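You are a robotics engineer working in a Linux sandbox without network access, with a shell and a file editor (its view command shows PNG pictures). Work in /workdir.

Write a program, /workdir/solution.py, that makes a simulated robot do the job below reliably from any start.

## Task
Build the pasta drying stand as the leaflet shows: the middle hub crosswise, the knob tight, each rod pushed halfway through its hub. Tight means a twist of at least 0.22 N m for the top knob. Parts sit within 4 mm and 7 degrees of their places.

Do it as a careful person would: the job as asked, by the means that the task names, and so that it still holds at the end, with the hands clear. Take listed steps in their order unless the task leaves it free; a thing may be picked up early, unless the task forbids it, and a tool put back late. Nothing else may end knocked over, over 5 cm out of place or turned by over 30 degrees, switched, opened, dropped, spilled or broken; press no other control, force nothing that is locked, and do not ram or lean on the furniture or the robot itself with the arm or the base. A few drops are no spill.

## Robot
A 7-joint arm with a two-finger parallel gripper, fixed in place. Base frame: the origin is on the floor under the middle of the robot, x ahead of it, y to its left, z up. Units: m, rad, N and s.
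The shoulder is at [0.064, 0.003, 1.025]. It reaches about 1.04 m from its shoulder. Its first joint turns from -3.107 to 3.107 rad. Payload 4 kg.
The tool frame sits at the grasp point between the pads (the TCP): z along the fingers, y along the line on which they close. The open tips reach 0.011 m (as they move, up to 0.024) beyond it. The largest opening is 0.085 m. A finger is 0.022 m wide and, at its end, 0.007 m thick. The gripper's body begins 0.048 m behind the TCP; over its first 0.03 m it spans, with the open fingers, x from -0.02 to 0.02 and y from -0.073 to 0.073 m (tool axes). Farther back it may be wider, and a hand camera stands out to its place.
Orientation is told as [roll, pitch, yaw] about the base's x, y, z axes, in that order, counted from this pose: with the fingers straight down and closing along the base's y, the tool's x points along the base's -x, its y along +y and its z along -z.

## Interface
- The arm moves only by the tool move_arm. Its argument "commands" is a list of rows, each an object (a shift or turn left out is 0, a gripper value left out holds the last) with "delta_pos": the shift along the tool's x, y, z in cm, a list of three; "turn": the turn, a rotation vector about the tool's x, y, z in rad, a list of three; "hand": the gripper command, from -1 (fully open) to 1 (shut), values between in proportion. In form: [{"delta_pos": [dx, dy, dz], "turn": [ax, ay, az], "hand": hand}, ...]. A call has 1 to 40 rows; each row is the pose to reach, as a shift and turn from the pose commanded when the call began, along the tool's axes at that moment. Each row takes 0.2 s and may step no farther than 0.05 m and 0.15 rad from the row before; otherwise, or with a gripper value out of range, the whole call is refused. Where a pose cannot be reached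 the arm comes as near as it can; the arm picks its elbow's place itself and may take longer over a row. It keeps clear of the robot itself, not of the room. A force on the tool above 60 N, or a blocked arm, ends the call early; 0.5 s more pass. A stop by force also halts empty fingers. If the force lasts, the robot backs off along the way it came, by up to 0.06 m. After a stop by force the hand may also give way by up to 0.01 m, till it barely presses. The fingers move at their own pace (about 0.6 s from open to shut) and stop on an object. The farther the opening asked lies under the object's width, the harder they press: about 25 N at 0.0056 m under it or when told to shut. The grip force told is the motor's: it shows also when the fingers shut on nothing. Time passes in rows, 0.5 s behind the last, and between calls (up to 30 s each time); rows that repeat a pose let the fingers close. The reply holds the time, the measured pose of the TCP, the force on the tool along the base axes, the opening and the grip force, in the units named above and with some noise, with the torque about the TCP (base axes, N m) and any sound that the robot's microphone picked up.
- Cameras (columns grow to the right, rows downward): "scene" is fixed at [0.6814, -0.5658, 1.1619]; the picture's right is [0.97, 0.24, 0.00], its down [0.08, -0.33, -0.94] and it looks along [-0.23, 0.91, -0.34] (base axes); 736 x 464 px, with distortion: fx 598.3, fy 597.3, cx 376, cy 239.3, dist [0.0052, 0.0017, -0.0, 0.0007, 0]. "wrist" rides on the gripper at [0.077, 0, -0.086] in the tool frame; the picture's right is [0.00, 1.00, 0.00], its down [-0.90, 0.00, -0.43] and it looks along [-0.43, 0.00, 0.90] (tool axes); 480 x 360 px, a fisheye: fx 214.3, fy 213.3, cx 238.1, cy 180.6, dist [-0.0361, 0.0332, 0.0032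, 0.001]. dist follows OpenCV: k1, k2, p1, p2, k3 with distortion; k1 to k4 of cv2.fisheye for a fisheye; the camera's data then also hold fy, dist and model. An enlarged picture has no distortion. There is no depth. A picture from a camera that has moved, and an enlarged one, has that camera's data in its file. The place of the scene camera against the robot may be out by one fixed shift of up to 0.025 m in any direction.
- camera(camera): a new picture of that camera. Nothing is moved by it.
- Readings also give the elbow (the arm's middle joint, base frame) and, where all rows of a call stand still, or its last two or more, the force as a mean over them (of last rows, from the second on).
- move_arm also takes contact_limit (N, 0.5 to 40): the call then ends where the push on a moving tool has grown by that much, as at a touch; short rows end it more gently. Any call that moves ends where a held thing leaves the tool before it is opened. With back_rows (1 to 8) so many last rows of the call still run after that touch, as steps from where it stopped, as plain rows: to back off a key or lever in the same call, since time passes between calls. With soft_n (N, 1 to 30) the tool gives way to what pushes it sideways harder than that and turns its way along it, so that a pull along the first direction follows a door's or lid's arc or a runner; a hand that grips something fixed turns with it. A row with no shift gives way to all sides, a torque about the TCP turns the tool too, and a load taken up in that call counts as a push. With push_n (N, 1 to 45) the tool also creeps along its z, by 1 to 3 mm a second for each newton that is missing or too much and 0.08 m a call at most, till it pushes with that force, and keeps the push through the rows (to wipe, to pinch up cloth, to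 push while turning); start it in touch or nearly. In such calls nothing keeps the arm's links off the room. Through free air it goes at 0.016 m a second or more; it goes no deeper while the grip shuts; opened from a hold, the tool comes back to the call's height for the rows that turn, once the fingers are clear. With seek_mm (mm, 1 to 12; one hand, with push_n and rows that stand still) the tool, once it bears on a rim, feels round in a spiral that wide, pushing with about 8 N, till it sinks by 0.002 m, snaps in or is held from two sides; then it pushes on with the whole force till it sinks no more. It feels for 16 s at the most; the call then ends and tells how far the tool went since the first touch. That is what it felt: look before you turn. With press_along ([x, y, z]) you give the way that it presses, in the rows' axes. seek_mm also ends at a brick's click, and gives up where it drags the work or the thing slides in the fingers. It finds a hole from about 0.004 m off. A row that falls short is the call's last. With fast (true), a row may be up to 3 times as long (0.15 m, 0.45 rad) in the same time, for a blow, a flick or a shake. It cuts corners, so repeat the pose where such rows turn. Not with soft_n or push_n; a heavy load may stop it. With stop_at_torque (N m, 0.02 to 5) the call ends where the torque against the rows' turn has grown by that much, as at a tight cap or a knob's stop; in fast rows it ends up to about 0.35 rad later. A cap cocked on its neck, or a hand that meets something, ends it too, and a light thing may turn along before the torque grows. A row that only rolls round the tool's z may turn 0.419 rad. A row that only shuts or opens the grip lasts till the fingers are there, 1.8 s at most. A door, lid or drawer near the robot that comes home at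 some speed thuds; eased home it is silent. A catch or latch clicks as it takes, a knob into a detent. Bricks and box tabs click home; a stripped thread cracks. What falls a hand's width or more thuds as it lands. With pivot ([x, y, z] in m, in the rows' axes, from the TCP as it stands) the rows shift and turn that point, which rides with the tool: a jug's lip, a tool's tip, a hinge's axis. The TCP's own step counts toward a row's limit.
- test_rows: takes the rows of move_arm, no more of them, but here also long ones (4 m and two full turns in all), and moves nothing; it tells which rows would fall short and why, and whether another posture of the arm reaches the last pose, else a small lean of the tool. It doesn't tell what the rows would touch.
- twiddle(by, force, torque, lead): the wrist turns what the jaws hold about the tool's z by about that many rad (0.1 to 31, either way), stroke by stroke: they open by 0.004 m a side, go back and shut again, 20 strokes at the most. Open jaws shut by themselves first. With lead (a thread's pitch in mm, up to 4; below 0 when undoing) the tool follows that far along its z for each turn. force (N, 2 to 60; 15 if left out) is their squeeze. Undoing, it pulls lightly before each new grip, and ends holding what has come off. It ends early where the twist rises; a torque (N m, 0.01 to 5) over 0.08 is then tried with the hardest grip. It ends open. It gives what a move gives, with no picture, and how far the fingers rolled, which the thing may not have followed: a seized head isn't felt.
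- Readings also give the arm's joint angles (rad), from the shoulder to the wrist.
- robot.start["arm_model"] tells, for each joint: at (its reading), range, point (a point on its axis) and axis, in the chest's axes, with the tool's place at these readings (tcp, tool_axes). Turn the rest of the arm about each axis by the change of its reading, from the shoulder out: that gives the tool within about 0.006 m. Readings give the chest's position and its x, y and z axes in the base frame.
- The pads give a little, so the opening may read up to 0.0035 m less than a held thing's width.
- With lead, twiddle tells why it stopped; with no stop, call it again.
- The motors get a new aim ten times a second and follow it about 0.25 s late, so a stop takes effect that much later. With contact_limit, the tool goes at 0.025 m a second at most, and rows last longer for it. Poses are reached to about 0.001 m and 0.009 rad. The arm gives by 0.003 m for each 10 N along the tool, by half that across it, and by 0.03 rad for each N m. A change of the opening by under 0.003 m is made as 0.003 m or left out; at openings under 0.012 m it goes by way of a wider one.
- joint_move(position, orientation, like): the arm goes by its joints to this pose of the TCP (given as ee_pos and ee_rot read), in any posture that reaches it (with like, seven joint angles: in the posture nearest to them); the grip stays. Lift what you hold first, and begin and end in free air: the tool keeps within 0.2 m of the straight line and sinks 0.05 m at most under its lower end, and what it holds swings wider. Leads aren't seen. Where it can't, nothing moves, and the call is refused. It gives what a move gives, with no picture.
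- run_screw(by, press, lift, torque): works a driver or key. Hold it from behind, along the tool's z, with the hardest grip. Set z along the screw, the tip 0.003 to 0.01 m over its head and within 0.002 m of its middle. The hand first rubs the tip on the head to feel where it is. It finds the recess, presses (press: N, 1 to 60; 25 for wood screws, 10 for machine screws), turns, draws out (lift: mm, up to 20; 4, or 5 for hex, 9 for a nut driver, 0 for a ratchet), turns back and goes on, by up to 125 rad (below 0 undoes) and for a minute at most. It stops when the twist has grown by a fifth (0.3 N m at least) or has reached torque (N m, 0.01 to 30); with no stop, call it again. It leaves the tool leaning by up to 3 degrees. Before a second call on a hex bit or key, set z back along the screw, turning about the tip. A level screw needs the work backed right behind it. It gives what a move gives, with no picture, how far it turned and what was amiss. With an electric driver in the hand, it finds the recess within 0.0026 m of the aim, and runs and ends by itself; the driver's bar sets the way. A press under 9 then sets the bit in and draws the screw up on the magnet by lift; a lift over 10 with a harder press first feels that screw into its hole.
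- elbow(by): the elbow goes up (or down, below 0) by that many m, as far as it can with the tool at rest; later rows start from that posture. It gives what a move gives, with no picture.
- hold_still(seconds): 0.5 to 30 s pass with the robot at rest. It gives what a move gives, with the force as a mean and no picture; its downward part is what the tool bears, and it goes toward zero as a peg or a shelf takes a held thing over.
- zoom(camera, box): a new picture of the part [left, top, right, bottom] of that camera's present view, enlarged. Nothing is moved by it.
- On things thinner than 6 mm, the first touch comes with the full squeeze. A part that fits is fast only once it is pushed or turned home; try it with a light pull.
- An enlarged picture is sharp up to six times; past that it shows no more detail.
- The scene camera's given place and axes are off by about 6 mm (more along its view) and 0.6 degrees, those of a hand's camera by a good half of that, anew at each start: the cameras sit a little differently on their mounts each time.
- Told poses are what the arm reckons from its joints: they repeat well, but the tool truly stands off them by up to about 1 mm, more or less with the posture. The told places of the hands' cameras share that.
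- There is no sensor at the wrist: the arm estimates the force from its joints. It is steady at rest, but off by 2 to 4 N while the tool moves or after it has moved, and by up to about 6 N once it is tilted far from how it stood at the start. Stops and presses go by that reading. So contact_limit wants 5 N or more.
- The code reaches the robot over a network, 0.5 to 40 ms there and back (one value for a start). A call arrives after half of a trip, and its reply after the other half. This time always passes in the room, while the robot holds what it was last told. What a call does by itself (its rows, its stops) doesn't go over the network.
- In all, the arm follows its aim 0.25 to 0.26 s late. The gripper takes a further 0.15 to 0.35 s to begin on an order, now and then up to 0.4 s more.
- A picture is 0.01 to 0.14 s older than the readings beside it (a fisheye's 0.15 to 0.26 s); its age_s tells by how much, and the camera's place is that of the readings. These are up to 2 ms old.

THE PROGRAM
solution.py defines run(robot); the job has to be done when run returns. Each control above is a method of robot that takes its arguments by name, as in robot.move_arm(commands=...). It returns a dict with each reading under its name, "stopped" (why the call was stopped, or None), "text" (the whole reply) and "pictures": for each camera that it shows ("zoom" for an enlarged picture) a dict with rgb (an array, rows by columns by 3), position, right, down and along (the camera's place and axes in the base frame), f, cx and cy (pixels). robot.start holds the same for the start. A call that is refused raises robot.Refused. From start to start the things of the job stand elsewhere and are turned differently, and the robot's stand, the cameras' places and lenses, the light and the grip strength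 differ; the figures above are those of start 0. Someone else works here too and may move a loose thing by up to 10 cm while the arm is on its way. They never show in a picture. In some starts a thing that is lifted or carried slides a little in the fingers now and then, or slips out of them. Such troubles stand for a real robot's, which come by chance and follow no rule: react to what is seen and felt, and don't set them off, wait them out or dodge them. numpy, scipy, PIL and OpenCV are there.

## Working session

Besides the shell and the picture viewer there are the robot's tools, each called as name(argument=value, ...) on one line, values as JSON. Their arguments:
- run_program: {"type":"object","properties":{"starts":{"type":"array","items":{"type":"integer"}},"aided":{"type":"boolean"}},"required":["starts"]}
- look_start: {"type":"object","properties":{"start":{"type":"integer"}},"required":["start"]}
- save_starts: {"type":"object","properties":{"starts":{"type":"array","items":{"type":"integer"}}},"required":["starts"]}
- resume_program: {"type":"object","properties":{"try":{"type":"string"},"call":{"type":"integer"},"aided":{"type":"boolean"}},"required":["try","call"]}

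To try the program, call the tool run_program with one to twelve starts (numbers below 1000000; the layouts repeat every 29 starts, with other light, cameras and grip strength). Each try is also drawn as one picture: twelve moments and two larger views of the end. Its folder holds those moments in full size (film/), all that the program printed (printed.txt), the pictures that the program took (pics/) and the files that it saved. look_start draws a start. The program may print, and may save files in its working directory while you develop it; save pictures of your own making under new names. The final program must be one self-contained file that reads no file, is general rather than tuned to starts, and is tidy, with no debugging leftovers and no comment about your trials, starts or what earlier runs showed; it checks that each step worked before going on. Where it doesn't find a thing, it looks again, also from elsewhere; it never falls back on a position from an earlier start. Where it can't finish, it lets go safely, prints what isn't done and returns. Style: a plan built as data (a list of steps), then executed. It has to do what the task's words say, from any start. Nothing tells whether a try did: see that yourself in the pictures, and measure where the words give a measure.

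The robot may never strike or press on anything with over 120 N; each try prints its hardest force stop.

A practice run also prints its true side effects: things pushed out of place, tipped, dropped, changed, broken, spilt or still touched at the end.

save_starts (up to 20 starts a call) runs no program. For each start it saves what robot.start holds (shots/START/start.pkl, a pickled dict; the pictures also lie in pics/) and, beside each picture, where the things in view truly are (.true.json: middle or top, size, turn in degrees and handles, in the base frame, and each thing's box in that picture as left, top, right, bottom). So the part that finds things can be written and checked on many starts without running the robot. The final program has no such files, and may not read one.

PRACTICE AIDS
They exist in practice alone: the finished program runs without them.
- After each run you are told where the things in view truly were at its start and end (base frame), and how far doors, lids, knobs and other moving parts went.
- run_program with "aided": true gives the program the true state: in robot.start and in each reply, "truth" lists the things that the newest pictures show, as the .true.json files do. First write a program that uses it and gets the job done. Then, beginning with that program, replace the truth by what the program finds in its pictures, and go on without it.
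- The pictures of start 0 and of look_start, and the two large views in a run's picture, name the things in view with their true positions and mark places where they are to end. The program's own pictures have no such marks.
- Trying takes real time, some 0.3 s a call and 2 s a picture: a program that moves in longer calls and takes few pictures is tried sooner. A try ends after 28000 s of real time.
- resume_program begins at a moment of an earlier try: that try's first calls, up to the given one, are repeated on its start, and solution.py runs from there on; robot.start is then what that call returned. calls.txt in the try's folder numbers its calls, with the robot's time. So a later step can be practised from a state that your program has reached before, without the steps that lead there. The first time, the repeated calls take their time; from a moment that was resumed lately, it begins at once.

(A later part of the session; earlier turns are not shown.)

```bash
cd /workdir; cat src/d_arm.py src/e_vision.py
```

```text
# ---------------------------------------------------------------- the arm

class Arm:
    """Moves the tool along poses and keeps the newest readings."""

    def __init__(self, robot):
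        self.robot = robot
        start, model = robot.start, robot.start["arm_model"]
        points = np.array(model["point"]) + start["chest position"]
        self.shoulder = np.r_[points[0, :2], points[1, 2]]
        self.upper, self.fore = norm(points[3] - points[1]), norm(points[5] - points[3])
        self.hand = norm(np.add(model["tcp"], start["chest position"]) - points[5])
        self.read(start)

    def read(self, reply):
        turn = Rotation.from_euler("xyz", reply["ee_rot"]).as_matrix() @ READING_ZERO
        self.place = frame(reply["ee_pos"], turn)
        self.width = reply["grip_width"]
        self.joints = np.array(reply["joint angles"])
        self.pose = tool_pose(self.place)
        wound = self.azimuth(self.pose) + self.joints[6]
        self.pose[3] = wound + wrap(self.pose[3] - wound)
        self.stopped, self.at_rest = reply["stopped"], False
        return reply

    def azimuth(self, position):
        return heading_of(position[:2] - self.shoulder[:2])

    def unwound(self, pose):
        """The same pose, its heading within half a turn of the way that the arm points."""
        azimuth = self.azimuth(pose)
        return np.r_[pose[:3], azimuth + wrap(pose[3] - azimuth), pose[4:]]

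    def posture(self, frames):
        """Joint angles, elbows and wrists for tool frames, with the elbow on top."""
        wrist = frames[:, :3, 3] - self.hand * frames[:, :3, 2]
        span = wrist - self.shoulder
        azimuth = np.arctan2(span[:, 1], span[:, 0])
        cosine = (norm(span) ** 2 - self.upper ** 2 - self.fore ** 2) / (2 * self.upper * self.fore)
        bend = np.arccos(np.clip(cosine, -1, 1))
        rise = np.arctan2(norm(span[:, :2]), span[:, 2]) - np.arctan2(
            self.fore * np.sin(bend), self.upper + self.fore * np.cos(bend))
        forearm = Rotation.from_euler("ZY", np.c_[azimuth, rise + bend]).as_matrix()
        rest = forearm.transpose(0, 2, 1) @ frames[:, :3, :3]
        joints = np.c_[azimuth, rise, 0 * rise, bend, -np.arctan2(rest[:, 1, 2], rest[:, 0, 2]),
                       np.arccos(np.clip(rest[:, 2, 2], -1, 1)),
                       wrap(np.pi - np.arctan2(rest[:, 2, 1], -rest[:, 2, 0]))]
        elbow = self.shoulder + self.upper * Rotation.from_euler("ZY", joints[:, :2]).apply(Z)
        return joints, elbow, wrist

    def ease(self, poses):
        """How far (rad) the joints stay inside their comfortable ranges; below 0 is outside."""
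        joints, _, wrist = self.posture(tool_frame(np.atleast_2d(poses)))
        return np.min([joints[:, 3] - 0.2, 2.45 - joints[:, 3], 2 * (joints[:, 5] - 0.18),
                       1.97 - joints[:, 5], 2.5 - np.abs(joints[:, 6]),
                       4 * (norm((wrist - self.shoulder)[:, :2]) - 0.1)], axis=0)

    def rows(self, frames, **options):
        """Passes through tool frames; tells whether the arm got through without a stop."""
        for first in range(0, len(frames), 40):
            origin = inverse(self.place if first == 0 else frames[first - 1])
            steps = [origin @ place for place in frames[first:first + 40]]
            commands = [{"delta_pos": (100 * step[:3, 3]).tolist(), "turn": turn_of(step).tolist()}
                        for step in steps]
            self.read(self.robot.move_arm(commands=commands, **options))
            if self.stopped:
                return False
        return True

    def follow(self, poses, step=0.04, **options):
        """Goes along straight legs from here, slowing down at the end."""
        path = along_path([self.pose, *poses], step)
        path = np.r_[path[1:-1], [0.4 * path[-2] + 0.6 * path[-1], path[-1]]]
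        return self.rows(tool_frame(path), **options)

    def shift(self, vector, step=0.04, **options):
        return self.follow([shifted(self.pose, vector)], step, **options)

    def aim(self, point, target):
        """Shifts the tool till a point that rides with it lies on a target."""
        for gain in (1, 0.7, 0.7, 0.5):
            miss = target - placed(self.place, point)
            if norm(miss) > 0.0004:
                self.shift(gain * miss)

    def effort(self, pose):
        """A measure of how far away a pose is."""
        return 2 * norm(pose[:3] - self.pose[:3]) + 0.15 * np.abs(pose[3:] - self.pose[3:]).sum()

    def pose_of(self, place):
        return self.unwound(tool_pose(place))

    def open_to(self, width):
        """Sets the opening; 0 shuts the fingers with their full force."""
        hand = float(np.clip(1 - 2 * width / 0.085, -1, 1))
        self.read(self.robot.move_arm(commands=[{"hand": hand}]))

    def rest(self):
        if not self.at_rest:
            self.read(self.robot.hold_still(seconds=0.5))
            self.at_rest = True

    def swing(self, pose):
        """Goes by the joints to a pose, into the posture with the elbow on top."""
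        place = tool_frame(pose)
        angles = Rotation.from_matrix(place[:3, :3] @ READING_ZERO).as_euler("xyz")
        like = self.posture(place[None])[0][0]
        self.read(self.robot.joint_move(position=pose[:3].tolist(), orientation=angles.tolist(),
                                        like=like.tolist()))


# ---------------------------------------------------------------- fitting shapes to pictures

class Lens:
    """Maps points in a camera's own frame to pixels, and pixels back to rays."""

    def __init__(self, picture):
        self.size = np.array(picture["rgb"].shape[1::-1])
        self.focal = np.array([picture["f"], picture.get("fy", picture["f"])])
        self.centre = np.array([picture["cx"], picture["cy"]])
        self.angles = np.linspace(0, 1.45, 2000)
        self.radii = np.tan(self.angles)
        if picture.get("model") == "fisheye":
            self.radii = self.angles * np.polyval([*picture["dist"][::-1], 1], self.angles ** 2)

    def pixels(self, points):
        angle = np.arctan2(norm(points[..., :2]), points[..., 2])
        radius = np.interp(angle, self.angles, self.radii)
        return unit(points[..., :2]) * radius[..., None] * self.focal + self.centre

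    def rays(self, pixels):
        flat = (pixels - self.centre) / self.focal
        angle = np.interp(norm(flat), self.radii, self.angles)[..., None]
        return np.concatenate([unit(flat) * np.sin(angle), np.cos(angle)], -1)


def sample(image, pixels):
    """The image's values at a two-dimensional array of pixels."""
    return cv2.remap(image, pixels.astype(np.float32), None, cv2.INTER_LINEAR,
                     borderMode=cv2.BORDER_REPLICATE)


def blur(image, sigma):
    return cv2.GaussianBlur(image, (0, 0), sigma)


class View:
    """A picture of the hand camera, with the tool's place and opening when it was taken."""

    def __init__(self, picture, tool, mount, width):
        self.lens, self.tool, self.mount, self.width = Lens(picture), tool, mount, width
        self.rgb = blur(picture["rgb"].astype(np.float32), 0.7)
        red, green, blue = np.log(blur(self.rgb, 0.7) + 8).transpose(2, 0, 1)
        self.tints = {"red": red - green - 0.6 * np.abs(green - blue),
                      "pale": 1.3 * green + 0.5 * blue - 1.5 * red, "light": green, "dark": -green}

    @property
    def place(self):
        return self.tool @ self.mount

    @property
    def eye(self):
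        return self.place[:3, 3]

    def pixels(self, points):
        return self.lens.pixels(placed(inverse(self.place), points))

    def on_level(self, pixels, height):
        """The points at a height that these pixels show."""
        rays = self.lens.rays(pixels) @ self.place[:3, :3].T
        return self.eye + rays * (height - self.eye[2]) / np.minimum(rays[..., 2:], -0.05)

    def shows(self, points, others=()):
        """Which points lie in the picture, and behind neither the hand nor other things."""
        pixels = self.pixels(points)
        seen = ((pixels > 2) & (pixels < self.lens.size - 3)).all(-1)
        seen &= (placed(inverse(self.place), points)[:, 2] > 0.35 * norm(points - self.eye))
        middles, radii = hand_balls(self.width)
        ahead = norm(middles - self.mount[:3, 3]) > 0.045
        middles, radii = placed(self.tool, middles[ahead]) - self.eye, radii[ahead]
        depth = np.clip(unit(points - self.eye) @ middles.T, 0, norm(points - self.eye)[:, None])
        reached = unit(points - self.eye) @ middles.T
        miss = norm(middles) ** 2 - 2 * depth * reached + depth ** 2
        seen &= (miss > (radii + 0.001) ** 2).all(1)
        for other in others:
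            seen &= ~other.hides(points, self.eye)
        return seen


def trace(loop, eye, spacing):
    """Evenly spaced points on a loop as the eye sees it, and its normals there."""
    ends = np.roll(loop, -1, 0)
    lengths = norm(np.cross(ends - loop, unit(loop + ends - 2 * eye))) / norm((loop + ends) / 2 - eye)
    marks = np.r_[0, np.cumsum(lengths)]
    at = np.arange(spacing / 2, marks[-1], spacing)
    leg = np.searchsorted(marks, at) - 1
    share = ((at - marks[leg]) / lengths[leg])[:, None]
    points = loop[leg] + share * (ends - loop)[leg]
    return points, unit(np.cross((ends - loop)[leg], points - eye))


class Outline:
    """Points on the edges of a thing that a view should show."""

    def __init__(self, thing, view, others=(), spacing=5):
        eye = placed(inverse(thing.place), view.eye)
        spacing = spacing / view.lens.focal[0]
        points, normals, colours = [], [], []
        for solid in thing.solids:
            loops = [(solid.rim(eye), solid.fillet, solid.colour)]
            loops += [(loop, 0, None) for loop, face in solid.marks if face @ unit(eye - loop[0]) > 0.3]
            for loop, fillet, colour in loops:
                at, normal = trace(loop, eye, spacing)
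                free = np.ones(len(at), bool)
                for other in thing.solids:
                    if other is not solid:
                        free &= ~other.hides(at, eye, 0.0005)
                points.append((at + fillet * normal)[free])
                normals.append(normal[free])
                colours += [colour] * free.sum()
        points, normals = np.vstack(points), np.vstack(normals)
        seen = view.shows(placed(thing.place, points), others)
        self.view, self.points, self.colours = view, points[seen], np.array(colours, object)[seen]
        self.pixels = view.pixels(placed(thing.place, self.points))
        self.normals = unit(view.pixels(placed(thing.place, self.points + 1e-4 * normals[seen]))
                            - self.pixels)

    def match(self, reach):
        """Finds the likeliest edge across each point, within reach (pixels)."""
        steps = np.arange(-int(2 * reach) - 3, int(2 * reach) + 4)
        across = self.pixels[:, None] + steps[:, None] * self.normals[:, None]
        aside = (self.normals @ [[0, 1.5], [-1.5, 0]])[:, None]
        strips = [sample(self.view.rgb, across + side * aside) for side in (-1, 0, 1)]
        colours = np.mean(strips, axis=0)
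        strength = np.maximum(norm(np.gradient(colours, axis=1)) - norm(strips[2] - strips[0]) / 3, 0)
        appeal = np.sqrt(strength) * np.exp(-0.5 * (steps / reach) ** 2)
        for colour in set(self.colours) - {None}:
            mine = self.colours == colour
            tint = sample(self.view.tints[colour], across[mine])
            drop = np.roll(tint, 2, 1) - np.roll(tint, -2, 1)
            appeal[mine] *= np.clip(drop / 0.2, 0.25, 1)
        peaks = (strength >= np.roll(strength, 1, 1)) & (strength > np.roll(strength, -1, 1))
        best = 2 + np.argmax((appeal * peaks)[:, 2:-2], axis=1)
        before, top, after = (strength[np.arange(len(best)), best + step] for step in (-1, 0, 1))
        shift = np.clip(0.5 * (before - after) / np.minimum(before - 2 * top + after, -1e-6), -1, 1)
        self.offsets = steps[best] + shift
        self.weights = np.clip((top - 1.5) / 4, 0, 1)
        return self

    def misses(self, place, mount):
        pixels = self.view.lens.pixels(placed(inverse(self.view.tool @ mount) @ place, self.points))
        return np.sum((pixels - self.pixels) * self.normals, axis=1) - self.offsets


def fit(thing, views, spread, others=(), axes=np.eye(3), reach=0.004, mount_spread=np.zeros(6)):
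    """Moves a thing till its outline lies on the edges in the views; tells how much of it does.

    spread tells how far it may shift along the axes and turn about them. With mount_spread,
    the camera's place on the hand is adjusted too.
    """
    spread = np.r_[spread, mount_spread]
    free = np.flatnonzero(spread)
    first, mount, change = thing.place, views[0].mount, np.zeros(12)

    def places(change):
        return nudged(first, change[:6], axes), nudged(mount, change[6:], np.eye(3))

    for narrowing in (1, 0.7, 0.5, 0.3, 0.15, 0.08, 0, 0):
        outlines = [Outline(thing, view, others) for view in views]
        outlines = [outline for outline in outlines if len(outline.points) > 10]
        if not outlines:
            return 0.0
        windows = []
        for outline in outlines:
            depth = np.median(norm(placed(thing.place, outline.points) - outline.view.eye))
            window = np.clip(narrowing * reach * outline.view.lens.focal[0] / depth, 2, 40)
            windows.append(np.full(len(outline.match(window).points), window))
        trust = np.concatenate([outline.weights for outline in outlines])

        def misses(change):
            return np.concatenate([outline.misses(*places(change)) for outline in outlines])

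        miss = misses(change)
        slopes = np.transpose([(misses(change + 1e-3 * spread * np.eye(12)[i]) - miss) / 1e-3
                               for i in free])
        step, tolerance = np.zeros(len(free)), np.concatenate(windows) / 2
        for _ in range(6):
            weights = trust / (1 + ((miss + slopes @ step) / tolerance) ** 2) ** 2 / (10 * tolerance ** 2)
            step = np.linalg.solve(slopes.T * weights @ slopes + np.eye(len(free)),
                                   -slopes.T * weights @ miss - change[free] / spread[free])
        change[free] += step * spread[free]
        thing.place, new_mount = places(change)
        for view in views:
            view.mount = new_mount
    return float(np.mean(trust * np.exp(-0.5 * (misses(change) / 1.5) ** 2)))
```

```bash
cd /workdir; cat src/f_find.py src/g_room.py
```

```text
# ---------------------------------------------------------------- searching pictures

def edge_field(image, sigma):
    """The image's slope, scaled so that every clear edge has nearly unit length."""
    slope = np.stack(np.gradient(blur(image, sigma))[::-1], -1)
    return slope / (norm(slope) + 0.06 / sigma)[..., None]


def grid(span, step, axes=(X, Y)):
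    """Shifts on a square grid along two axes."""
    steps = np.arange(-round(span / step), round(span / step) + 1) * step
    return np.array(list(itertools.product(steps, steps))) @ axes


def likeliest(guesses, view, shifts, others=(), count=3):
    """The few guesses that match the view best, each moved by its best shift."""
    step = norm(shifts[1] - shifts[0]) * view.lens.focal[0] / norm(guesses[0].position - view.eye)
    sigma = max(1.0, 0.6 * step)
    fields, ranked = {}, []
    for guess in guesses:
        colour = guess.solids[0].colour
        outline = Outline(guess, view, others, spacing=max(5, 2 * sigma))
        mine = outline.colours == colour
        if mine.sum() < 12:
            continue
        if colour not in fields:
            fields[colour] = edge_field(view.tints[colour], sigma)
        pixels = view.pixels(placed(guess.place, outline.points[mine]) + shifts[:, None])
        inward = -np.sum(sample(fields[colour], pixels) * outline.normals[mine], axis=-1)
        inward *= ((pixels > 0) & (pixels < view.lens.size)).all(-1)
        scores = np.mean(np.maximum(inward, 0) ** 3, axis=1)
        ranked.append((scores.max(), guess.moved(shifts[scores.argmax()])))
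    return [thing for _, thing in sorted(ranked, key=lambda pair: -pair[0])[:count]]


def best_fit(guesses, view, spread, others=(), **options):
    """Fits every guess; gives the best one and its score."""
    scores = [fit(guess, [view], spread, others, **options) for guess in guesses]
    return (guesses[int(np.argmax(scores))], max(scores)) if guesses else (None, 0.0)


class Map:
    """What a view shows of one level, as seen from straight above."""

    def __init__(self, view, height, cell, others=()):
        steps = np.arange(-1.2, 1.2, cell / (view.eye[2] - height)) * (view.eye[2] - height)
        x, y = np.meshgrid(steps + view.eye[0], steps + view.eye[1])
        self.points = np.dstack([x, y, np.full_like(x, height)])
        beyond = view.eye + 1.5 * (self.points[1::3, 1::3] - view.eye)
        seen = view.shows(beyond.reshape(-1, 3), others).reshape(beyond.shape[:2])
        seen = cv2.resize(seen.astype(np.float32), x.shape, interpolation=cv2.INTER_NEAREST)
        self.seen = cv2.erode(seen, np.ones((3, 3), np.uint8))
        pixels = view.pixels(self.points)
        self.tints = {name: sample(tint, pixels) for name, tint in view.tints.items()}


def peaks(scores, apart, least):
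    """The indices of the local maxima above least, the highest first."""
    highest = cv2.dilate(scores, np.ones((2 * apart + 1,) * 2, np.uint8))
    found = np.argwhere((scores >= highest) & (scores > least))
    return [tuple(at) for at in sorted(found, key=lambda at: -scores[tuple(at)])]


def spot_feet(view):
    """Guesses at the foot: pale discs, whose size tells how far below they are."""
    depth, cell = 0.5, 0.003
    above = Map(view, view.eye[2] - depth, cell)
    field = edge_field(above.tints["pale"], 1.2) * above.seen[..., None]
    radii, scores = np.arange(16, 45), []
    for radius in radii:
        offsets = np.dstack(np.meshgrid(*[np.arange(-radius - 1, radius + 2)] * 2))
        ring = np.maximum(1 - np.abs(norm(offsets) - radius), 0)
        kernel = -unit(offsets) * (ring / ring.sum())[..., None]
        scores.append(sum(cv2.filter2D(field[..., i], -1, kernel[..., i]) for i in (0, 1)))
    guesses = []
    for at in peaks(np.max(scores, axis=0), 10, 0.4)[:3]:
        scale = SHAPES["foot"][0].half[0] / (cell * radii[np.argmax(scores, axis=0)[at]])
        guesses.append(Thing("foot", frame(view.eye + scale * (above.points[at] - view.eye) - 0.019 * Z)))
    return guesses


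def spot_leaflet(view, foot):
    """The leaflet that stands near the foot and faces the camera, and its score."""
    guesses = [Thing("leaflet", frame(foot.position + 0.25 * toward(heading) - 0.0065 * Z,
                                      (heading - QUARTER) * Z) @ frame(turn=-0.523 * X))
               for heading in np.arange(0, 2 * np.pi, 0.1)]
    guesses = [guess for guess in guesses if guess.place[:3, 1] @ (view.eye - guess.position) < 0]
    return best_fit(likeliest(guesses, view, grid(0.24, 0.012), [foot]), view,
                    [0.03, 0.03, 0.002, 0, 0, 0.1], [foot], reach=0.02)


def spot_board(view, foot, others):
    """The board that the foot stands on, and its score."""
    guesses = [Thing("board", frame(foot.position + along * toward(heading), heading * Z))
               for heading in np.arange(0, np.pi, 0.05) for along in (-0.2, 0, 0.2)]
    return best_fit(likeliest(guesses, view, grid(0.12, 0.012), others), view,
                    [0.03, 0.03, 0, 0, 0, 0.1], others, reach=0.02)


def spot_blobs(view, colour, height, others):
    """Places where something of a part's size stands out by its colour, the clearest first."""
    above = Map(view, height, 0.003, others)
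    tint = above.tints[colour] + (0.6 * above.tints["light"] if colour == "pale" else 0)
    level = blur(tint * above.seen, 2.5) / (blur(above.seen, 2.5) + 1e-3)
    ring = [np.roll(np.where(above.seen, level, np.nan), at, (0, 1))
            for at in np.round(circle(13, count=12)[:, :2]).astype(int)]
    ring = np.sort(ring, axis=0)
    rank = (0.7 * np.isfinite(ring).sum(0)).astype(int)
    scores = np.nan_to_num(level - np.take_along_axis(ring, rank[None], 0)[0]) * above.seen
    return [above.points[at] for at in peaks(blur(scores.astype(np.float32), 1.5), 5, 0.1)]


def resting(kind, position, height):
    """Every way in which a part can rest at a position on a top of that height."""
    ways = {"collar": [(0 * X, QUARTER), (QUARTER * X, np.pi)],
            "hub": [(0 * X, np.pi), (QUARTER * X, np.pi), (QUARTER * Y, np.pi)],
            "knob": [(0 * X, 0.1), (np.pi * X, 0.1), (QUARTER * X, 2 * np.pi)]}[kind]
    for tip, period in ways:
        lift = np.abs(frame(turn=tip)[2, :3]) @ SIZE[kind] / 2
        for heading in np.arange(0, period, np.pi / 16):
            yield Thing(kind, frame([*position[:2], height + lift], heading * Z) @ frame(turn=tip))


def identify(view, kinds, position, heights, others):
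    """The part that rests near a position on one of these heights, and its score."""
    guesses = []
    for height in heights:
        seen_at = view.on_level(view.pixels(position), height + 0.022)
        guesses += likeliest([guess for kind in kinds for guess in resting(kind, seen_at, height)],
                             view, grid(0.03, 0.003), others)
    part, score = best_fit(guesses, view, [0.005, 0.005, 0.002, 0, 0, 0.15], others)
    if 0.3 < score < 0.8:
        leaning = [guess.moved(0.005 * Z, 0.3 * toward(heading))
                   for guess in guesses for heading in np.arange(4) * QUARTER]
        other, better = best_fit(leaning, view, [0.01, 0.01, 0.01, 0.3, 0.3, 0.3], others, reach=0.006)
        if better > max(0.8, score + 0.1):
            return other, better
    return part, score


def spot_rods(view, height, others):
    """Guesses at rods: light stripes of a rod's size, the clearest first."""
    cell = 0.002
    above = Map(view, height, cell, others)
    size, length = above.seen.shape, round(SIZE["rod"][2] / cell)
    along = np.r_[np.full(10, -1.0), np.ones(length + 1), np.full(10, -1.0)][None] / length
    angles, scores = np.arange(0, 180, 1.5), []
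    for angle in angles:
        turn = cv2.getRotationMatrix2D((size[0] / 2, size[1] / 2), angle, 1)
        light = cv2.blur(cv2.warpAffine(above.tints["light"], turn, size), (3, 3))
        ridge = light - np.maximum(np.roll(light, 4, 0), np.roll(light, -4, 0))
        ridge = ridge / (np.abs(ridge) + 0.1) * cv2.warpAffine(above.seen, turn, size)
        stripe = cv2.filter2D(np.maximum(ridge, 0), -1, along, borderType=cv2.BORDER_CONSTANT)
        scores.append(cv2.warpAffine(stripe, turn, size, flags=cv2.WARP_INVERSE_MAP | cv2.INTER_LINEAR))
    guesses, best = [], np.argmax(scores, axis=0)
    for at in peaks(np.max(scores, axis=0), 4, 0.15):
        place = frame(above.points[at], np.radians(angles[best[at]]) * Z) @ frame(turn=QUARTER * Y)
        if all(other.distance(placed(place, np.outer([-0.07, 0, 0.07], Z))).mean() > 0.008
               for other in guesses):
            guesses.append(Thing("rod", place))
    return guesses


# ---------------------------------------------------------------- camera and room

HOVER = 0.055
COUNT = {"collar": 3, "hub": 3, "knob": 1, "rod": 6}
Grasp = namedtuple("Grasp", "cost part pose hold width opening")
Way = namedtuple("Way", "cost place poses")


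class Trouble(Exception):
    """Something did not work out; the step can be tried again."""


class Camera:
    """Takes pictures with the hand camera, once the arm is at rest."""

    def __init__(self, robot, arm):
        picture = robot.start["pictures"]["wrist"]
        axes = Rotation.from_matrix(np.c_[picture["right"], picture["down"], picture["along"]])
        self.robot, self.arm, self.first, self.lens = robot, arm, picture, Lens(picture)
        self.mount = inverse(arm.place) @ frame(picture["position"], axes.as_matrix())

    def wide(self):
        self.arm.rest()
        picture = self.robot.camera(camera="wrist")["pictures"]["wrist"]
        return View(picture, self.arm.place, self.mount, self.arm.width)

    def close_up(self, points, margin):
        """An enlarged view of these points and a margin (m) around them."""
        self.arm.rest()
        local = placed(inverse(self.arm.place @ self.mount), np.atleast_2d(points))
        pixels, spare = self.lens.pixels(local), margin * self.lens.focal / norm(local)[:, None]
        low = np.clip((pixels - spare).min(0), 0, self.lens.size)
        high = np.clip((pixels + spare).max(0), 0, self.lens.size)
        half = int(np.clip((high - low).max() / 2, 36, self.lens.size.min() / 2))
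        middle = np.clip((low + high) / 2, half, self.lens.size - half).astype(int)
        box = np.r_[middle - half, middle + half].tolist()
        picture = self.robot.zoom(camera="wrist", box=box)["pictures"]["zoom"]
        return View(picture, self.arm.place, self.mount, self.arm.width)

    def shows(self, points, others=()):
        """Which of the points a picture from here would show."""
        return View(self.first, self.arm.place, self.mount, self.arm.width).shows(points, others)

    def rod_in_view(self, rod):
        """The points along a rod that a picture from here would show, or else its middle."""
        points = rod.position + np.outer(np.linspace(-0.14, 0.14, 29), rod.axis)
        seen = self.shows(points)
        return points[seen] if seen.any() else rod.position

    def pose_for(self, target, distance, heading, lean, above=0.0):
        """The tool pose that shows a target at a distance, an angle above the picture's middle."""
        pose = np.array([0, 0, 0, heading, 0, lean])
        place = tool_frame(pose) @ self.mount
        sight = np.cos(above) * place[:3, 2] - np.sin(above) * place[:3, 1]
        return self.arm.unwound(shifted(pose, target - distance * sight - place[:3, 3]))


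class Room:
    """Where everything is, and how the hand gets about between it."""

    def __init__(self, arm):
        self.arm = arm
        self.foot = self.board = self.leaflet = None
        self.tops = []                      # the board and the table
        self.fixtures = [Thing("robot", frame(arm.shoulder))]
        self.loose, self.stack, self.rods = [], [], {}
        self.rack = []                      # where the rods lay at first
        self.held = self.hold = None        # the part in the hand, and its place in the tool frame

    @property
    def load(self):
        return self.held and (self.held.kind, self.hold)

    def in_sight(self, *but):
        """Everything that may hide something else."""
        if self.held:
            self.held.place = self.arm.place @ self.hold
        things = [self.foot, self.leaflet, self.held, *self.loose, *self.stack, *self.rods.values()]
        return [thing for thing in things if thing and thing not in but]

    def obstacles(self, *but):
        return self.in_sight(self.held, *but) + self.fixtures

    def missing(self, kind):
        """How many parts of a kind are nowhere known."""
        return COUNT[kind] - sum(thing.kind == kind for thing in self.in_sight())

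    def forget(self, part):
        self.loose = [thing for thing in self.loose if thing is not part]
        self.rods = {hole: rod for hole, rod in self.rods.items() if rod is not part}

    def move_stand(self, place):
        """Notes that the foot, with all that it carries, is at a new place."""
        change = place @ inverse(self.foot.place)
        for thing in [self.foot, *self.stack, *self.rods.values()]:
            thing.place = change @ thing.place

    def clearance(self, poses, width, things, load=None):
        """The gap between things and the arm at each pose; load is a kind and its hold."""
        frames = tool_frame(np.atleast_2d(poses))
        middles, radii = hand_balls(width)
        if load:
            load_middles, load_radii = part_balls(load[0])
            middles, radii = np.r_[middles, placed(load[1], load_middles)], np.r_[radii, load_radii]
        points = middles @ frames[:, :3, :3].transpose(0, 2, 1) + frames[:, None, :3, 3]
        _, elbow, wrist = self.arm.posture(frames)
        points = np.concatenate([points, np.linspace(wrist, elbow, 6, axis=1)], axis=1)
        radii = np.r_[radii, np.full(6, 0.055)]
        gaps = [(thing.distance(points) - radii).min(1) for thing in things]
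        return np.min(gaps, axis=0) if gaps else np.full(len(frames), np.inf)

    def detours(self, start, goal):
        """Lists of poses to pass on the way, the shortest first."""
        top = self.foot.position[2] + STUD_TOP
        ways = [[]]
        for height in np.arange(min(start[2], goal[2]) + 0.02, top + 0.15, 0.035):
            first, last = (np.r_[pose[:2], max(pose[2], height), pose[3:]] for pose in (start, goal))
            ways += [[first], [last], [first, last]]
            for heading, radius in itertools.product(np.arange(10) * np.pi / 5, (0.16, 0.24)):
                for share in (0, 0.5, 1):
                    turn = start[3:] + share * (goal[3:] - start[3:])
                    aside = np.r_[self.foot.position[:2] + radius * toward(heading)[:2], height, turn]
                    ways += [[aside], [first, aside, last]]
        return sorted(ways, key=lambda way: norm(np.diff([start, *way, goal], axis=0)[:, :3]).sum())

    def route(self, goal):
        """Poses that lead the hand, and what it holds, clear of everything to a goal."""
        start, things, load = self.arm.pose, self.obstacles() + self.tops, self.load
        ends = self.clearance([start, goal], self.arm.width, things, load)
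        least_ease = min(0, *self.arm.ease([start, goal])) - 0.02
        for margin, way in itertools.product((0.02, 0.006), self.detours(start, goal)):
            for step, turn in ((0.08, 0.5), (0.012, 0.06)):
                path = along_path([start, *way, goal], step, turn)
                gone = norm(path[:, None, :3] - np.array([start, goal])[:, :3])
                needed = np.minimum(margin, (ends - 0.003 + 0.1 * gone).min(1))
                if (self.arm.ease(path) < least_ease).any() or (
                        self.clearance(path, self.arm.width, things, load) < needed).any():
                    break
            else:
                return [*way, goal]
        raise Trouble("there is no clear way")

    def grasps(self, part, leans, depths, offsets=(0,), rolls=(0,)):
        """The free ways to take a part; the first lean, depth and offset are the best.

        The part's middle, or a point of a rod an offset from it along the hand's heading, comes
        to lie a depth beyond the TCP. In its hold, a rod points ahead, and a block points up.
        Rods near the foot cost less, as the rods in the stand will soon hang over them.
        """
        if part.kind in ("knob", "rod") and abs(part.axis[2]) > 0.9:
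            sides = [(toward(heading), SIZE[part.kind][0]) for heading in np.arange(6) * np.pi / 6]
        elif part.kind in ("knob", "rod"):
            sides = [(unit(np.cross(part.axis, Z)), SIZE[part.kind][0])]
        else:
            sides = [side for side in zip(part.place[:3, :3].T, SIZE[part.kind]) if abs(side[0][2]) < 0.6]
        others = self.obstacles(part)
        later = 30 * norm(part.position - self.foot.position) * (part.kind == "rod")
        for (across, width), sign in itertools.product(sides, (1, -1)):
            heading, slope = heading_of(sign * across) + QUARTER, -np.arcsin(sign * across[2])
            flip = part.axis @ {"rod": toward(heading), "knob": part.axis}.get(part.kind, Z) < 0
            place = part.place @ frame(turn=flip * np.pi * X)
            ahead = place[:3, 2] * (part.kind == "rod")
            for lean, offset, depth, roll in itertools.product(leans, offsets, depths, rolls):
                turn = np.array([0, 0, 0, heading, slope + roll, lean + np.arcsin(ahead[2])])
                pose = self.arm.unwound(backed(shifted(turn, part.position + offset * ahead), depth))
                floor = self.clearance(pose, width, self.tops)[0]
                if floor < (0.003 if depth < depths[-1] else 0.0008):
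                    continue
                approach = along_path([backed(pose, HOVER), pose], 0.012)
                ease = self.arm.ease(approach).min()
                for spare in (0.018, 0.009) if ease > 0 else ():
                    opening = min(width + spare, 0.085)
                    room = self.clearance(approach, opening, others).min()
                    if room > 0.002:
                        cost = (2 * abs(lean - leans[0]) + 3 * abs(roll) + 40 * abs(depth - depths[0]) + 15 * width
                                + 10 * abs(offset - offsets[0]) - 60 * min(room, spare / 2)
                                + 2 * max(0.2 - ease, 0) + self.arm.effort(pose) + later)
                        hold = inverse(tool_frame(pose)) @ place
                        yield Grasp(cost, part, pose, hold, width, opening)
                        break

    def strain(self, poses, grasp):
        """A cost for the joints and the hand coming near their bounds; infinite beyond them."""
        ease = self.arm.ease(poses).min()
        things = self.obstacles(grasp.part) + self.tops
        room = ease > 0 and self.clearance(poses, grasp.opening, things).min()
        return 2 * max(0.2 - ease, 0) + 30 * max(0.012 - room, 0) if room > 0.002 else np.inf

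    def free_spots(self, but):
        """Points on the board with room around them, at several distances from the robot."""
        spots = grid(BOARD[0] / 2, 0.02)
        spots = placed(self.board.place, spots[(np.abs(spots[:, :2]) < BOARD[:2] / 2 - 0.04).all(1)])
        room = np.min([thing.distance(spots + 0.015 * Z) for thing in self.obstacles(but)], axis=0)
        far = norm((spots - self.arm.shoulder)[:, :2])
        return [spots[np.argmin(np.abs(far - wanted) - 2 * np.minimum(room, 0.09))]
                for wanted in (0.48, 0.57, 0.66)]
```

```bash
cd /workdir; cat src/h_scout.py src/i_hand.py
```

```text
# ---------------------------------------------------------------- finding things

WORK_HEIGHT = 0.85
LOOKING_DOWN = 0.44
CALIBRATION = [(0, 0.35, 0.35), (1.2, 0.35, 0.35), (0, 0, 0.35), (-1.2, 0.35, 0.35), (0, 0.6, 0.17)]


class Scout:
    """Moves about and looks, to keep the things of the room where they truly are."""

    def __init__(self, robot):
        self.robot, self.arm = robot, Arm(robot)
        self.camera, self.room = Camera(robot, self.arm), Room(self.arm)

    def mind_grip(self):
        """Raises Trouble if the held part has left the hand."""
        arm, room = self.arm, self.room
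        if arm.stopped:
            arm.rest()
        if room.held and arm.width < SIZE[room.held.kind].min() - 0.005:
            room.held = None
            raise Trouble("the part slipped out of the fingers")

    def go(self, pose):
        arrived = self.arm.follow(self.room.route(pose))
        self.mind_grip()
        if not arrived or norm(self.arm.pose[:3] - pose[:3]) > 0.006:
            raise Trouble("the hand did not get where it should")

    def sights(self, target, distance, slant, but=()):
        """Goes to one place after another that shows a target, at a slant from straight down."""
        arm, room, tried = self.arm, self.room, []
        poses = np.array([
            self.camera.pose_for(target, far * distance, heading, lean, slant + LOOKING_DOWN - lean)
            for far, heading, lean in itertools.product(
                (1, 1.3, 1.7), arm.pose[3] + np.arange(16) * np.pi / 8, (0.2, LOOKING_DOWN, 0.75))
            if -0.15 < slant + LOOKING_DOWN - lean < 0.62])
        eyes = (tool_frame(poses) @ self.camera.mount)[:, :3, 3]
        gaps = room.clearance(poses, arm.width, room.obstacles() + room.tops, room.load)
        free = (arm.ease(poses) > 0.05) & (gaps > 0.02)
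        costs = [arm.effort(pose) + 6 * norm(eye - target) for pose, eye in zip(poses, eyes)]
        for index in np.argsort(costs):
            if (free[index] and all(abs(wrap(poses[index, 3] - heading)) > 0.9 for heading in tried)
                    and not any(thing.hides(target[None], eyes[index], 0.01)[0]
                                for thing in room.in_sight(room.held, *but))):
                tried.append(poses[index, 3])
                self.go(poses[index])
                yield

    def overlook(self, azimuth):
        """Goes high up, from where the camera looks straight down on the work."""
        arm = self.arm
        pose = np.r_[arm.shoulder + 0.36 * toward(azimuth) + 0.125 * Z, azimuth, 0, LOOKING_DOWN]
        if self.room.tops:
            self.go(pose)
        else:
            arm.shift(max(pose[2] - arm.pose[2], 0) * Z)
        arm.swing(pose)

    def spot_foot(self):
        """Looks round for the foot, first where the scene camera looks."""
        scene = self.robot.start["pictures"]["scene"]
        eye, along = np.array(scene["position"]), np.array(scene["along"])
        azimuth = self.arm.azimuth(eye + along * (WORK_HEIGHT - eye[2]) / min(along[2], -0.1))
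        for turn in (0, 0.6, -0.6, 1.2, -1.2, 1.8, -1.8):
            self.overlook(azimuth + turn)
            view = self.camera.wide()
            foot, score = best_fit(spot_feet(view), view, [0.01, 0.01, 0.02, 0, 0, 0], reach=0.01)
            if score > 0.45:
                foot, score = best_fit(foot.spins(), self.camera.close_up(foot.position + 0.1 * Z, 0.13),
                                       [0.01, 0.01, 0.02, 0, 0, 0.1], reach=0.01)
            if score > 0.45:
                return foot, view
        raise Trouble("the foot is not to be seen")

    def calibrate(self):
        """Measures the foot, and with it the camera's place on the hand, from several sides."""
        arm, camera, foot = self.arm, self.camera, self.room.foot
        views = []
        for turn, lean, above in CALIBRATION:
            pose = camera.pose_for(foot.position + POST_TOP * Z, 0.17,
                                   arm.azimuth(foot.position) + turn, lean, above)
            if arm.ease(pose)[0] > 0:
                self.go(pose)
                views.append(camera.close_up(foot.position + 0.04 * Z, 0.13))
        if len(views) < 2:
            raise Trouble("the foot is out of reach")
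        adjust = partial(fit, foot, views, [0.01, 0.01, 0.01, 0, 0, 0.1],
                         mount_spread=[0.004] * 3 + [0.007] * 3)
        adjust(reach=0.015)
        foot.place = best_fit(foot.spins(), views[0], [0.002, 0.002, 0.002, 0, 0, 0.1])[0].place
        adjust(reach=0.008)
        score = adjust(reach=0.002)
        if score < 0.75:
            raise Trouble("the foot's outline does not fit")
        camera.mount = views[0].mount

    def find_stand(self):
        """Finds the foot, the board that it stands on and the leaflet."""
        room = self.room
        room.foot, view = self.spot_foot()
        room.leaflet = spot_leaflet(view, room.foot)[0]
        self.calibrate()
        view.mount = self.camera.mount
        for _ in itertools.chain([None], self.sights(room.foot.position, 0.5, 0.2, [room.foot])):
            view = view or self.camera.wide()
            leaflet, score = spot_leaflet(view, room.foot)
            room.leaflet = leaflet if score > 0.5 else None
            room.board, score = spot_board(view, room.foot, room.in_sight())
            if score > 0.5:
                room.tops = [room.board, Thing("table", room.board.place)]
                return
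            view = None
        raise Trouble("the board is not to be seen")

    def rest_heights(self):
        return self.room.foot.position[2] - np.array([0, BOARD[2]])

    def scan(self):
        """Adds the missing parts that are to be seen from here to the loose ones."""
        room, camera = self.room, self.camera
        view, level = camera.wide(), room.foot.position[2]
        for colour, kinds in (("red", ("hub", "knob")), ("pale", ("collar",))):
            spots = spot_blobs(view, colour, level + 0.022, room.in_sight())
            for spot in [spot for spot in spots if room.board.distance(spot) < 0.2][:10]:
                wanted = [kind for kind in kinds if room.missing(kind)]
                if wanted and min(thing.distance(spot) for thing in room.in_sight()) > 0.012:
                    part, score = identify(camera.close_up(spot, 0.06), wanted, spot,
                                           self.rest_heights(), room.in_sight())
                    if score > 0.78:
                        room.loose.append(part)
        if room.missing("rod"):
            for rod in spot_rods(view, level + RACK_HEIGHT, room.in_sight())[:10]:
                if room.missing("rod") and self.measure_rod(rod) > 0.85 and all(
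                        other.distance(rod.position) > 0.003 for other in room.loose):
                    room.loose.append(rod)

    def search(self, kinds):
        """Looks from one place after another, till all parts of these kinds are known."""
        arm, room = self.arm, self.room
        lengthwise = [placed(room.board.place, [x, y, 0]) for y in (0, 0.2, -0.2) for x in (-0.25, 0, 0.25)]
        nearest = sorted(lengthwise[:3], key=lambda spot: norm(spot - arm.pose[:3]))
        tours = [self.sights(spot, 0.42, 0, room.in_sight()) for spot in nearest + lengthwise[3:]]
        for tour in tours + tours[:3]:
            if not any(map(room.missing, kinds)):
                return
            for _ in itertools.islice(tour, 1):
                self.scan()

    def measure_rod(self, rod):
        """Fits a lying rod to what the camera sees of it; gives the score."""
        view = self.camera.close_up(self.camera.rod_in_view(rod), 0.02)
        return fit(rod, [view], [0.003, 0.005, 0.01, 0.03, 0.015, 0], self.room.in_sight(rod),
                   rod.place[:3, :3], 0.006)

    def measure_end(self, rod):
        """Slides a rod along itself till its nearest end in view fits; tells whether one does."""
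        others = self.room.in_sight(rod)
        ends = [rod.position + along * rod.axis for along in (-0.14, 0.14)]
        ends = [end for end in ends
                if self.camera.shows(end + np.outer([-0.015, 0, 0.015], rod.axis), others).all()]
        if not ends:
            return False
        view = self.camera.close_up(min(ends, key=lambda end: norm(end - self.arm.pose[:3])), 0.025)
        guesses = [rod.moved(along * rod.axis) for along in np.arange(-4, 5) * 0.004]
        best, score = best_fit(guesses, view, [0.0005, 0.003, 0.003, 0, 0, 0], others,
                               axes=rod.place[:3, :3], reach=0.003)
        if score > 0.7:
            rod.place = rod.moved(rod.axis * ((best.position - rod.position) @ rod.axis)).place
        return score > 0.7

    def look_again(self, part):
        """Measures a loose part anew; forgets it, and looks round, if it is no longer there."""
        room = self.room
        if part.kind == "rod":
            found = self.measure_rod(part) > 0.7
            if found:
                self.measure_end(part)
        else:
            view = self.camera.close_up(part.position, 0.06)
            found = fit(part, [view], [0.003, 0.003, 0.001, 0, 0, 0.1], room.in_sight(part)) > 0.8
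            if not found:
                other, score = identify(view, [part.kind], part.position, self.rest_heights(),
                                        room.in_sight(part))
                found = score > 0.72
                part.place = other.place if found else part.place
        if not found:
            room.forget(part)
            self.scan()
            self.search([part.kind])
        return found

    def measure_stand(self, view):
        """Corrects the stand's place by a view of it from near."""
        room = self.room
        foot = room.foot.moved()
        score = fit(foot, [view], [0.002, 0.002, 0, 0, 0, 0.02], room.in_sight(room.foot), reach=0.003)
        if score < 0.6:
            raise Trouble("the foot is not where it was")
        room.move_stand(foot.place)


# ---------------------------------------------------------------- handling parts

DEPTHS = (0.012, 0.016, 0.020, 0.024)
MANNERS = {"collar": dict(leans=(0.35, 0.5, 0.2), depths=DEPTHS),
           "hub": dict(leans=(0.35, 0.5, 0.2), depths=DEPTHS),
           "knob": dict(leans=(0, 0.15, 0.35), depths=(0.010, 0.014, 0.018)),
           "rod": dict(leans=(0.44, 0.6, 0.28), depths=(0.012, 0.014), offsets=(0.02,))}
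ANY_MANNER = dict(leans=(0, 0.18, -0.18, 0.35, -0.35, 0.7, 0.87, -0.7), depths=(0.004, 0.008, *DEPTHS))
SLACK = 0.014


class Hand(Scout):
    """Takes parts and lets them go. A function ways(grasp) tells where a part so held can go."""

    def choose(self, parts, manner, ways):
        """The best grasp, of any of the parts, that leaves a way to go on; or None."""
        grasps = [grasp for part in parts for grasp in self.room.grasps(part, **manner)]
        best, least = None, np.inf
        for grasp in sorted(grasps, key=lambda grasp: grasp.cost):
            if grasp.cost < least:
                cost = grasp.cost + min((way.cost for way in ways(grasp)), default=np.inf)
                if cost < least:
                    best, least = grasp, cost
        return best

    def open_ways(self, ways):
        """The ways that the held part can go, the best first."""
        arm, room = self.arm, self.room
        grasp = Grasp(0, room.held, arm.pose, room.hold, arm.width, arm.width + SLACK)
        return sorted((way for way in ways(grasp) if way.cost < np.inf),
                      key=lambda way: way.cost + arm.effort(way.poses[0]) / 2)

    def best_way(self, ways):
        return next(iter(self.open_ways(ways)), None)

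    def feel(self, shift, limit=6, step=0.003):
        """Shifts the tool slowly; tells whether it met nothing."""
        free = self.arm.shift(shift, step, contact_limit=limit)
        self.mind_grip()
        return free

    def close_on(self, grasp):
        """Goes down from the hover onto a part and grips it."""
        arm, room = self.arm, self.room
        if arm.follow([grasp.pose], 0.006, contact_limit=8):
            arm.open_to(0)
            if -0.005 < arm.width - grasp.width < 0.003:
                miss = inverse(arm.place) @ tool_frame(grasp.pose)
                room.forget(grasp.part)
                room.held = grasp.part
                room.hold = frame(miss[:3, 3] * (X + Z), turn_of(miss) * Y) @ grasp.hold
                return
            arm.open_to(grasp.opening)
        arm.follow([backed(arm.pose, HOVER)])
        raise Trouble("the fingers did not close on the part")

    def grip(self, parts, manner, ways):
        """Grips one of the parts that parts() lists, after a look from just above it.

        Tells whether any of them can be gripped in this manner.
        """
        arm, seen = self.arm, None
        for _ in range(10):
            grasp = seen and self.choose([seen], manner, ways) or self.choose(parts(), manner, ways)
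            if not grasp:
                return False
            hover = backed(grasp.pose, HOVER)
            is_near = grasp.part is seen and arm.effort(hover) < 0.06
            if abs(arm.width - grasp.opening) > 0.003:
                arm.open_to(grasp.opening)
            self.go(hover)
            if is_near:
                self.close_on(grasp)
                return True
            seen = grasp.part if self.look_again(grasp.part) else None
        raise Trouble("the part keeps moving")

    def lift(self):
        """Lifts the held part straight up; off the post, if it is on it."""
        offset = placed(self.arm.place, self.room.hold[:3, 3]) - self.room.foot.position
        self.arm.shift((STUD_TOP + 0.025 - offset[2] if norm(offset[:2]) < 0.008 else 0.045) * Z, 0.02)
        self.mind_grip()

    def measure_hold(self, *also):
        """Measures how the part lies in the fingers, in a view that shows other points too."""
        arm, room = self.arm, self.room
        arm.rest()
        self.mind_grip()
        others, part, axes = room.in_sight(room.held), room.held, arm.place[:3, :3]
        points = self.camera.rod_in_view(part) if part.kind == "rod" else part.corners
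        view = self.camera.close_up(np.vstack([points, *also]), 0.014)
        spread = np.array([0.002, 0.0005, 0.002, 0.005, 0.03, 0.005])
        found, score = best_fit([part.moved()], view, spread, others, axes=axes)
        if score < 0.8:
            slid = [part.moved(shift, pitch * axes[:, 1]) for pitch in (0, -0.25, 0.25)
                    for shift in grid(0.007, 0.007, axes.T[::2])]
            found, score = best_fit(slid, view, spread * [2, 1, 2, 1, 5, 1], others, axes=axes)
        if score < 0.55:
            raise Trouble("the held part is not to be made out")
        room.hold = inverse(arm.place) @ found.place
        return view

    def release(self, away=HOVER):
        """Opens the fingers a little and draws them back; gives the part, where it was let go."""
        arm, room = self.arm, self.room
        part, room.held = room.held, None
        part.place = arm.place @ room.hold
        arm.open_to(arm.width + SLACK)
        arm.follow([backed(arm.pose, away)], 0.02)
        return part

    def resting_places(self, grasp):
        """The ways to put a part down: a rod on the rack, others on the board, upright if possible."""
        arm, room, kind, hold = self.arm, self.room, grasp.part.kind, grasp.hold
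        if kind == "rod":
            places = [slot @ frame(turn=flip * np.pi * X) for slot in room.rack for flip in (0, 1)]
        else:
            upright = hold[:3, 2] if abs(hold[1, 2]) < 0.7 else hold[:3, 0]
            leans = wrap(np.arctan2(upright[0], -upright[2]) + np.arange(4) * QUARTER)
            places = []
            for spot, lean, heading in itertools.product(
                    room.free_spots(grasp.part), leans[np.abs(leans) < 1.2], np.arange(-2, 3) * np.pi / 4):
                turn = (tool_frame([0, 0, 0, arm.azimuth(spot) + heading, 0, lean]) @ hold)[:3, :3]
                places.append(frame(spot + Z * (np.abs(turn[2]) @ SIZE[kind]) / 2, turn))
        for place in places:
            pose = shifted(arm.pose_of(place @ inverse(hold)), 0.001 * Z)
            poses = [shifted(pose, 0.03 * Z), pose, backed(pose, HOVER)]
            up = {"rod": 1, "knob": place[2, 2]}.get(kind, abs(place[2, 2]))
            cost = 5 * (1 - up) + room.strain(poses, grasp)
            if cost < np.inf and room.clearance(pose, 0, room.in_sight(grasp.part), (kind, hold)) > 0.004:
                yield Way(cost, place, poses)

    def set_down(self, is_handy=bool):
        """Puts the held part down, if possible at a place where is_handy(part) holds."""
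        ways = self.open_ways(self.resting_places)
        if not ways:
            raise Trouble("there is no place to put the part")
        way = next((way for way in ways if is_handy(Thing(self.room.held.kind, way.place))), ways[0])
        self.go(way.poses[0])
        self.feel(way.poses[1][:3] - self.arm.pose[:3])
        self.room.loose.append(self.release())

    def fetch(self, kind, ways):
        """Gets a part into the hand so that it has a way to go on, turning it over if need be."""
        room = self.room

        def parts():
            return [part for part in room.loose if part.kind == kind]

        for _ in range(4):
            if room.held and room.held.kind == kind and self.best_way(ways):
                return
            if room.held:
                self.measure_hold()
                self.set_down(lambda part: self.choose([part], MANNERS[kind], ways))
            self.search([kind])
            if not (self.grip(parts, MANNERS[kind], ways)
                    or self.grip(parts, ANY_MANNER, self.resting_places)):
                break
            self.lift()
        raise Trouble(f"no {kind} can be taken")
```

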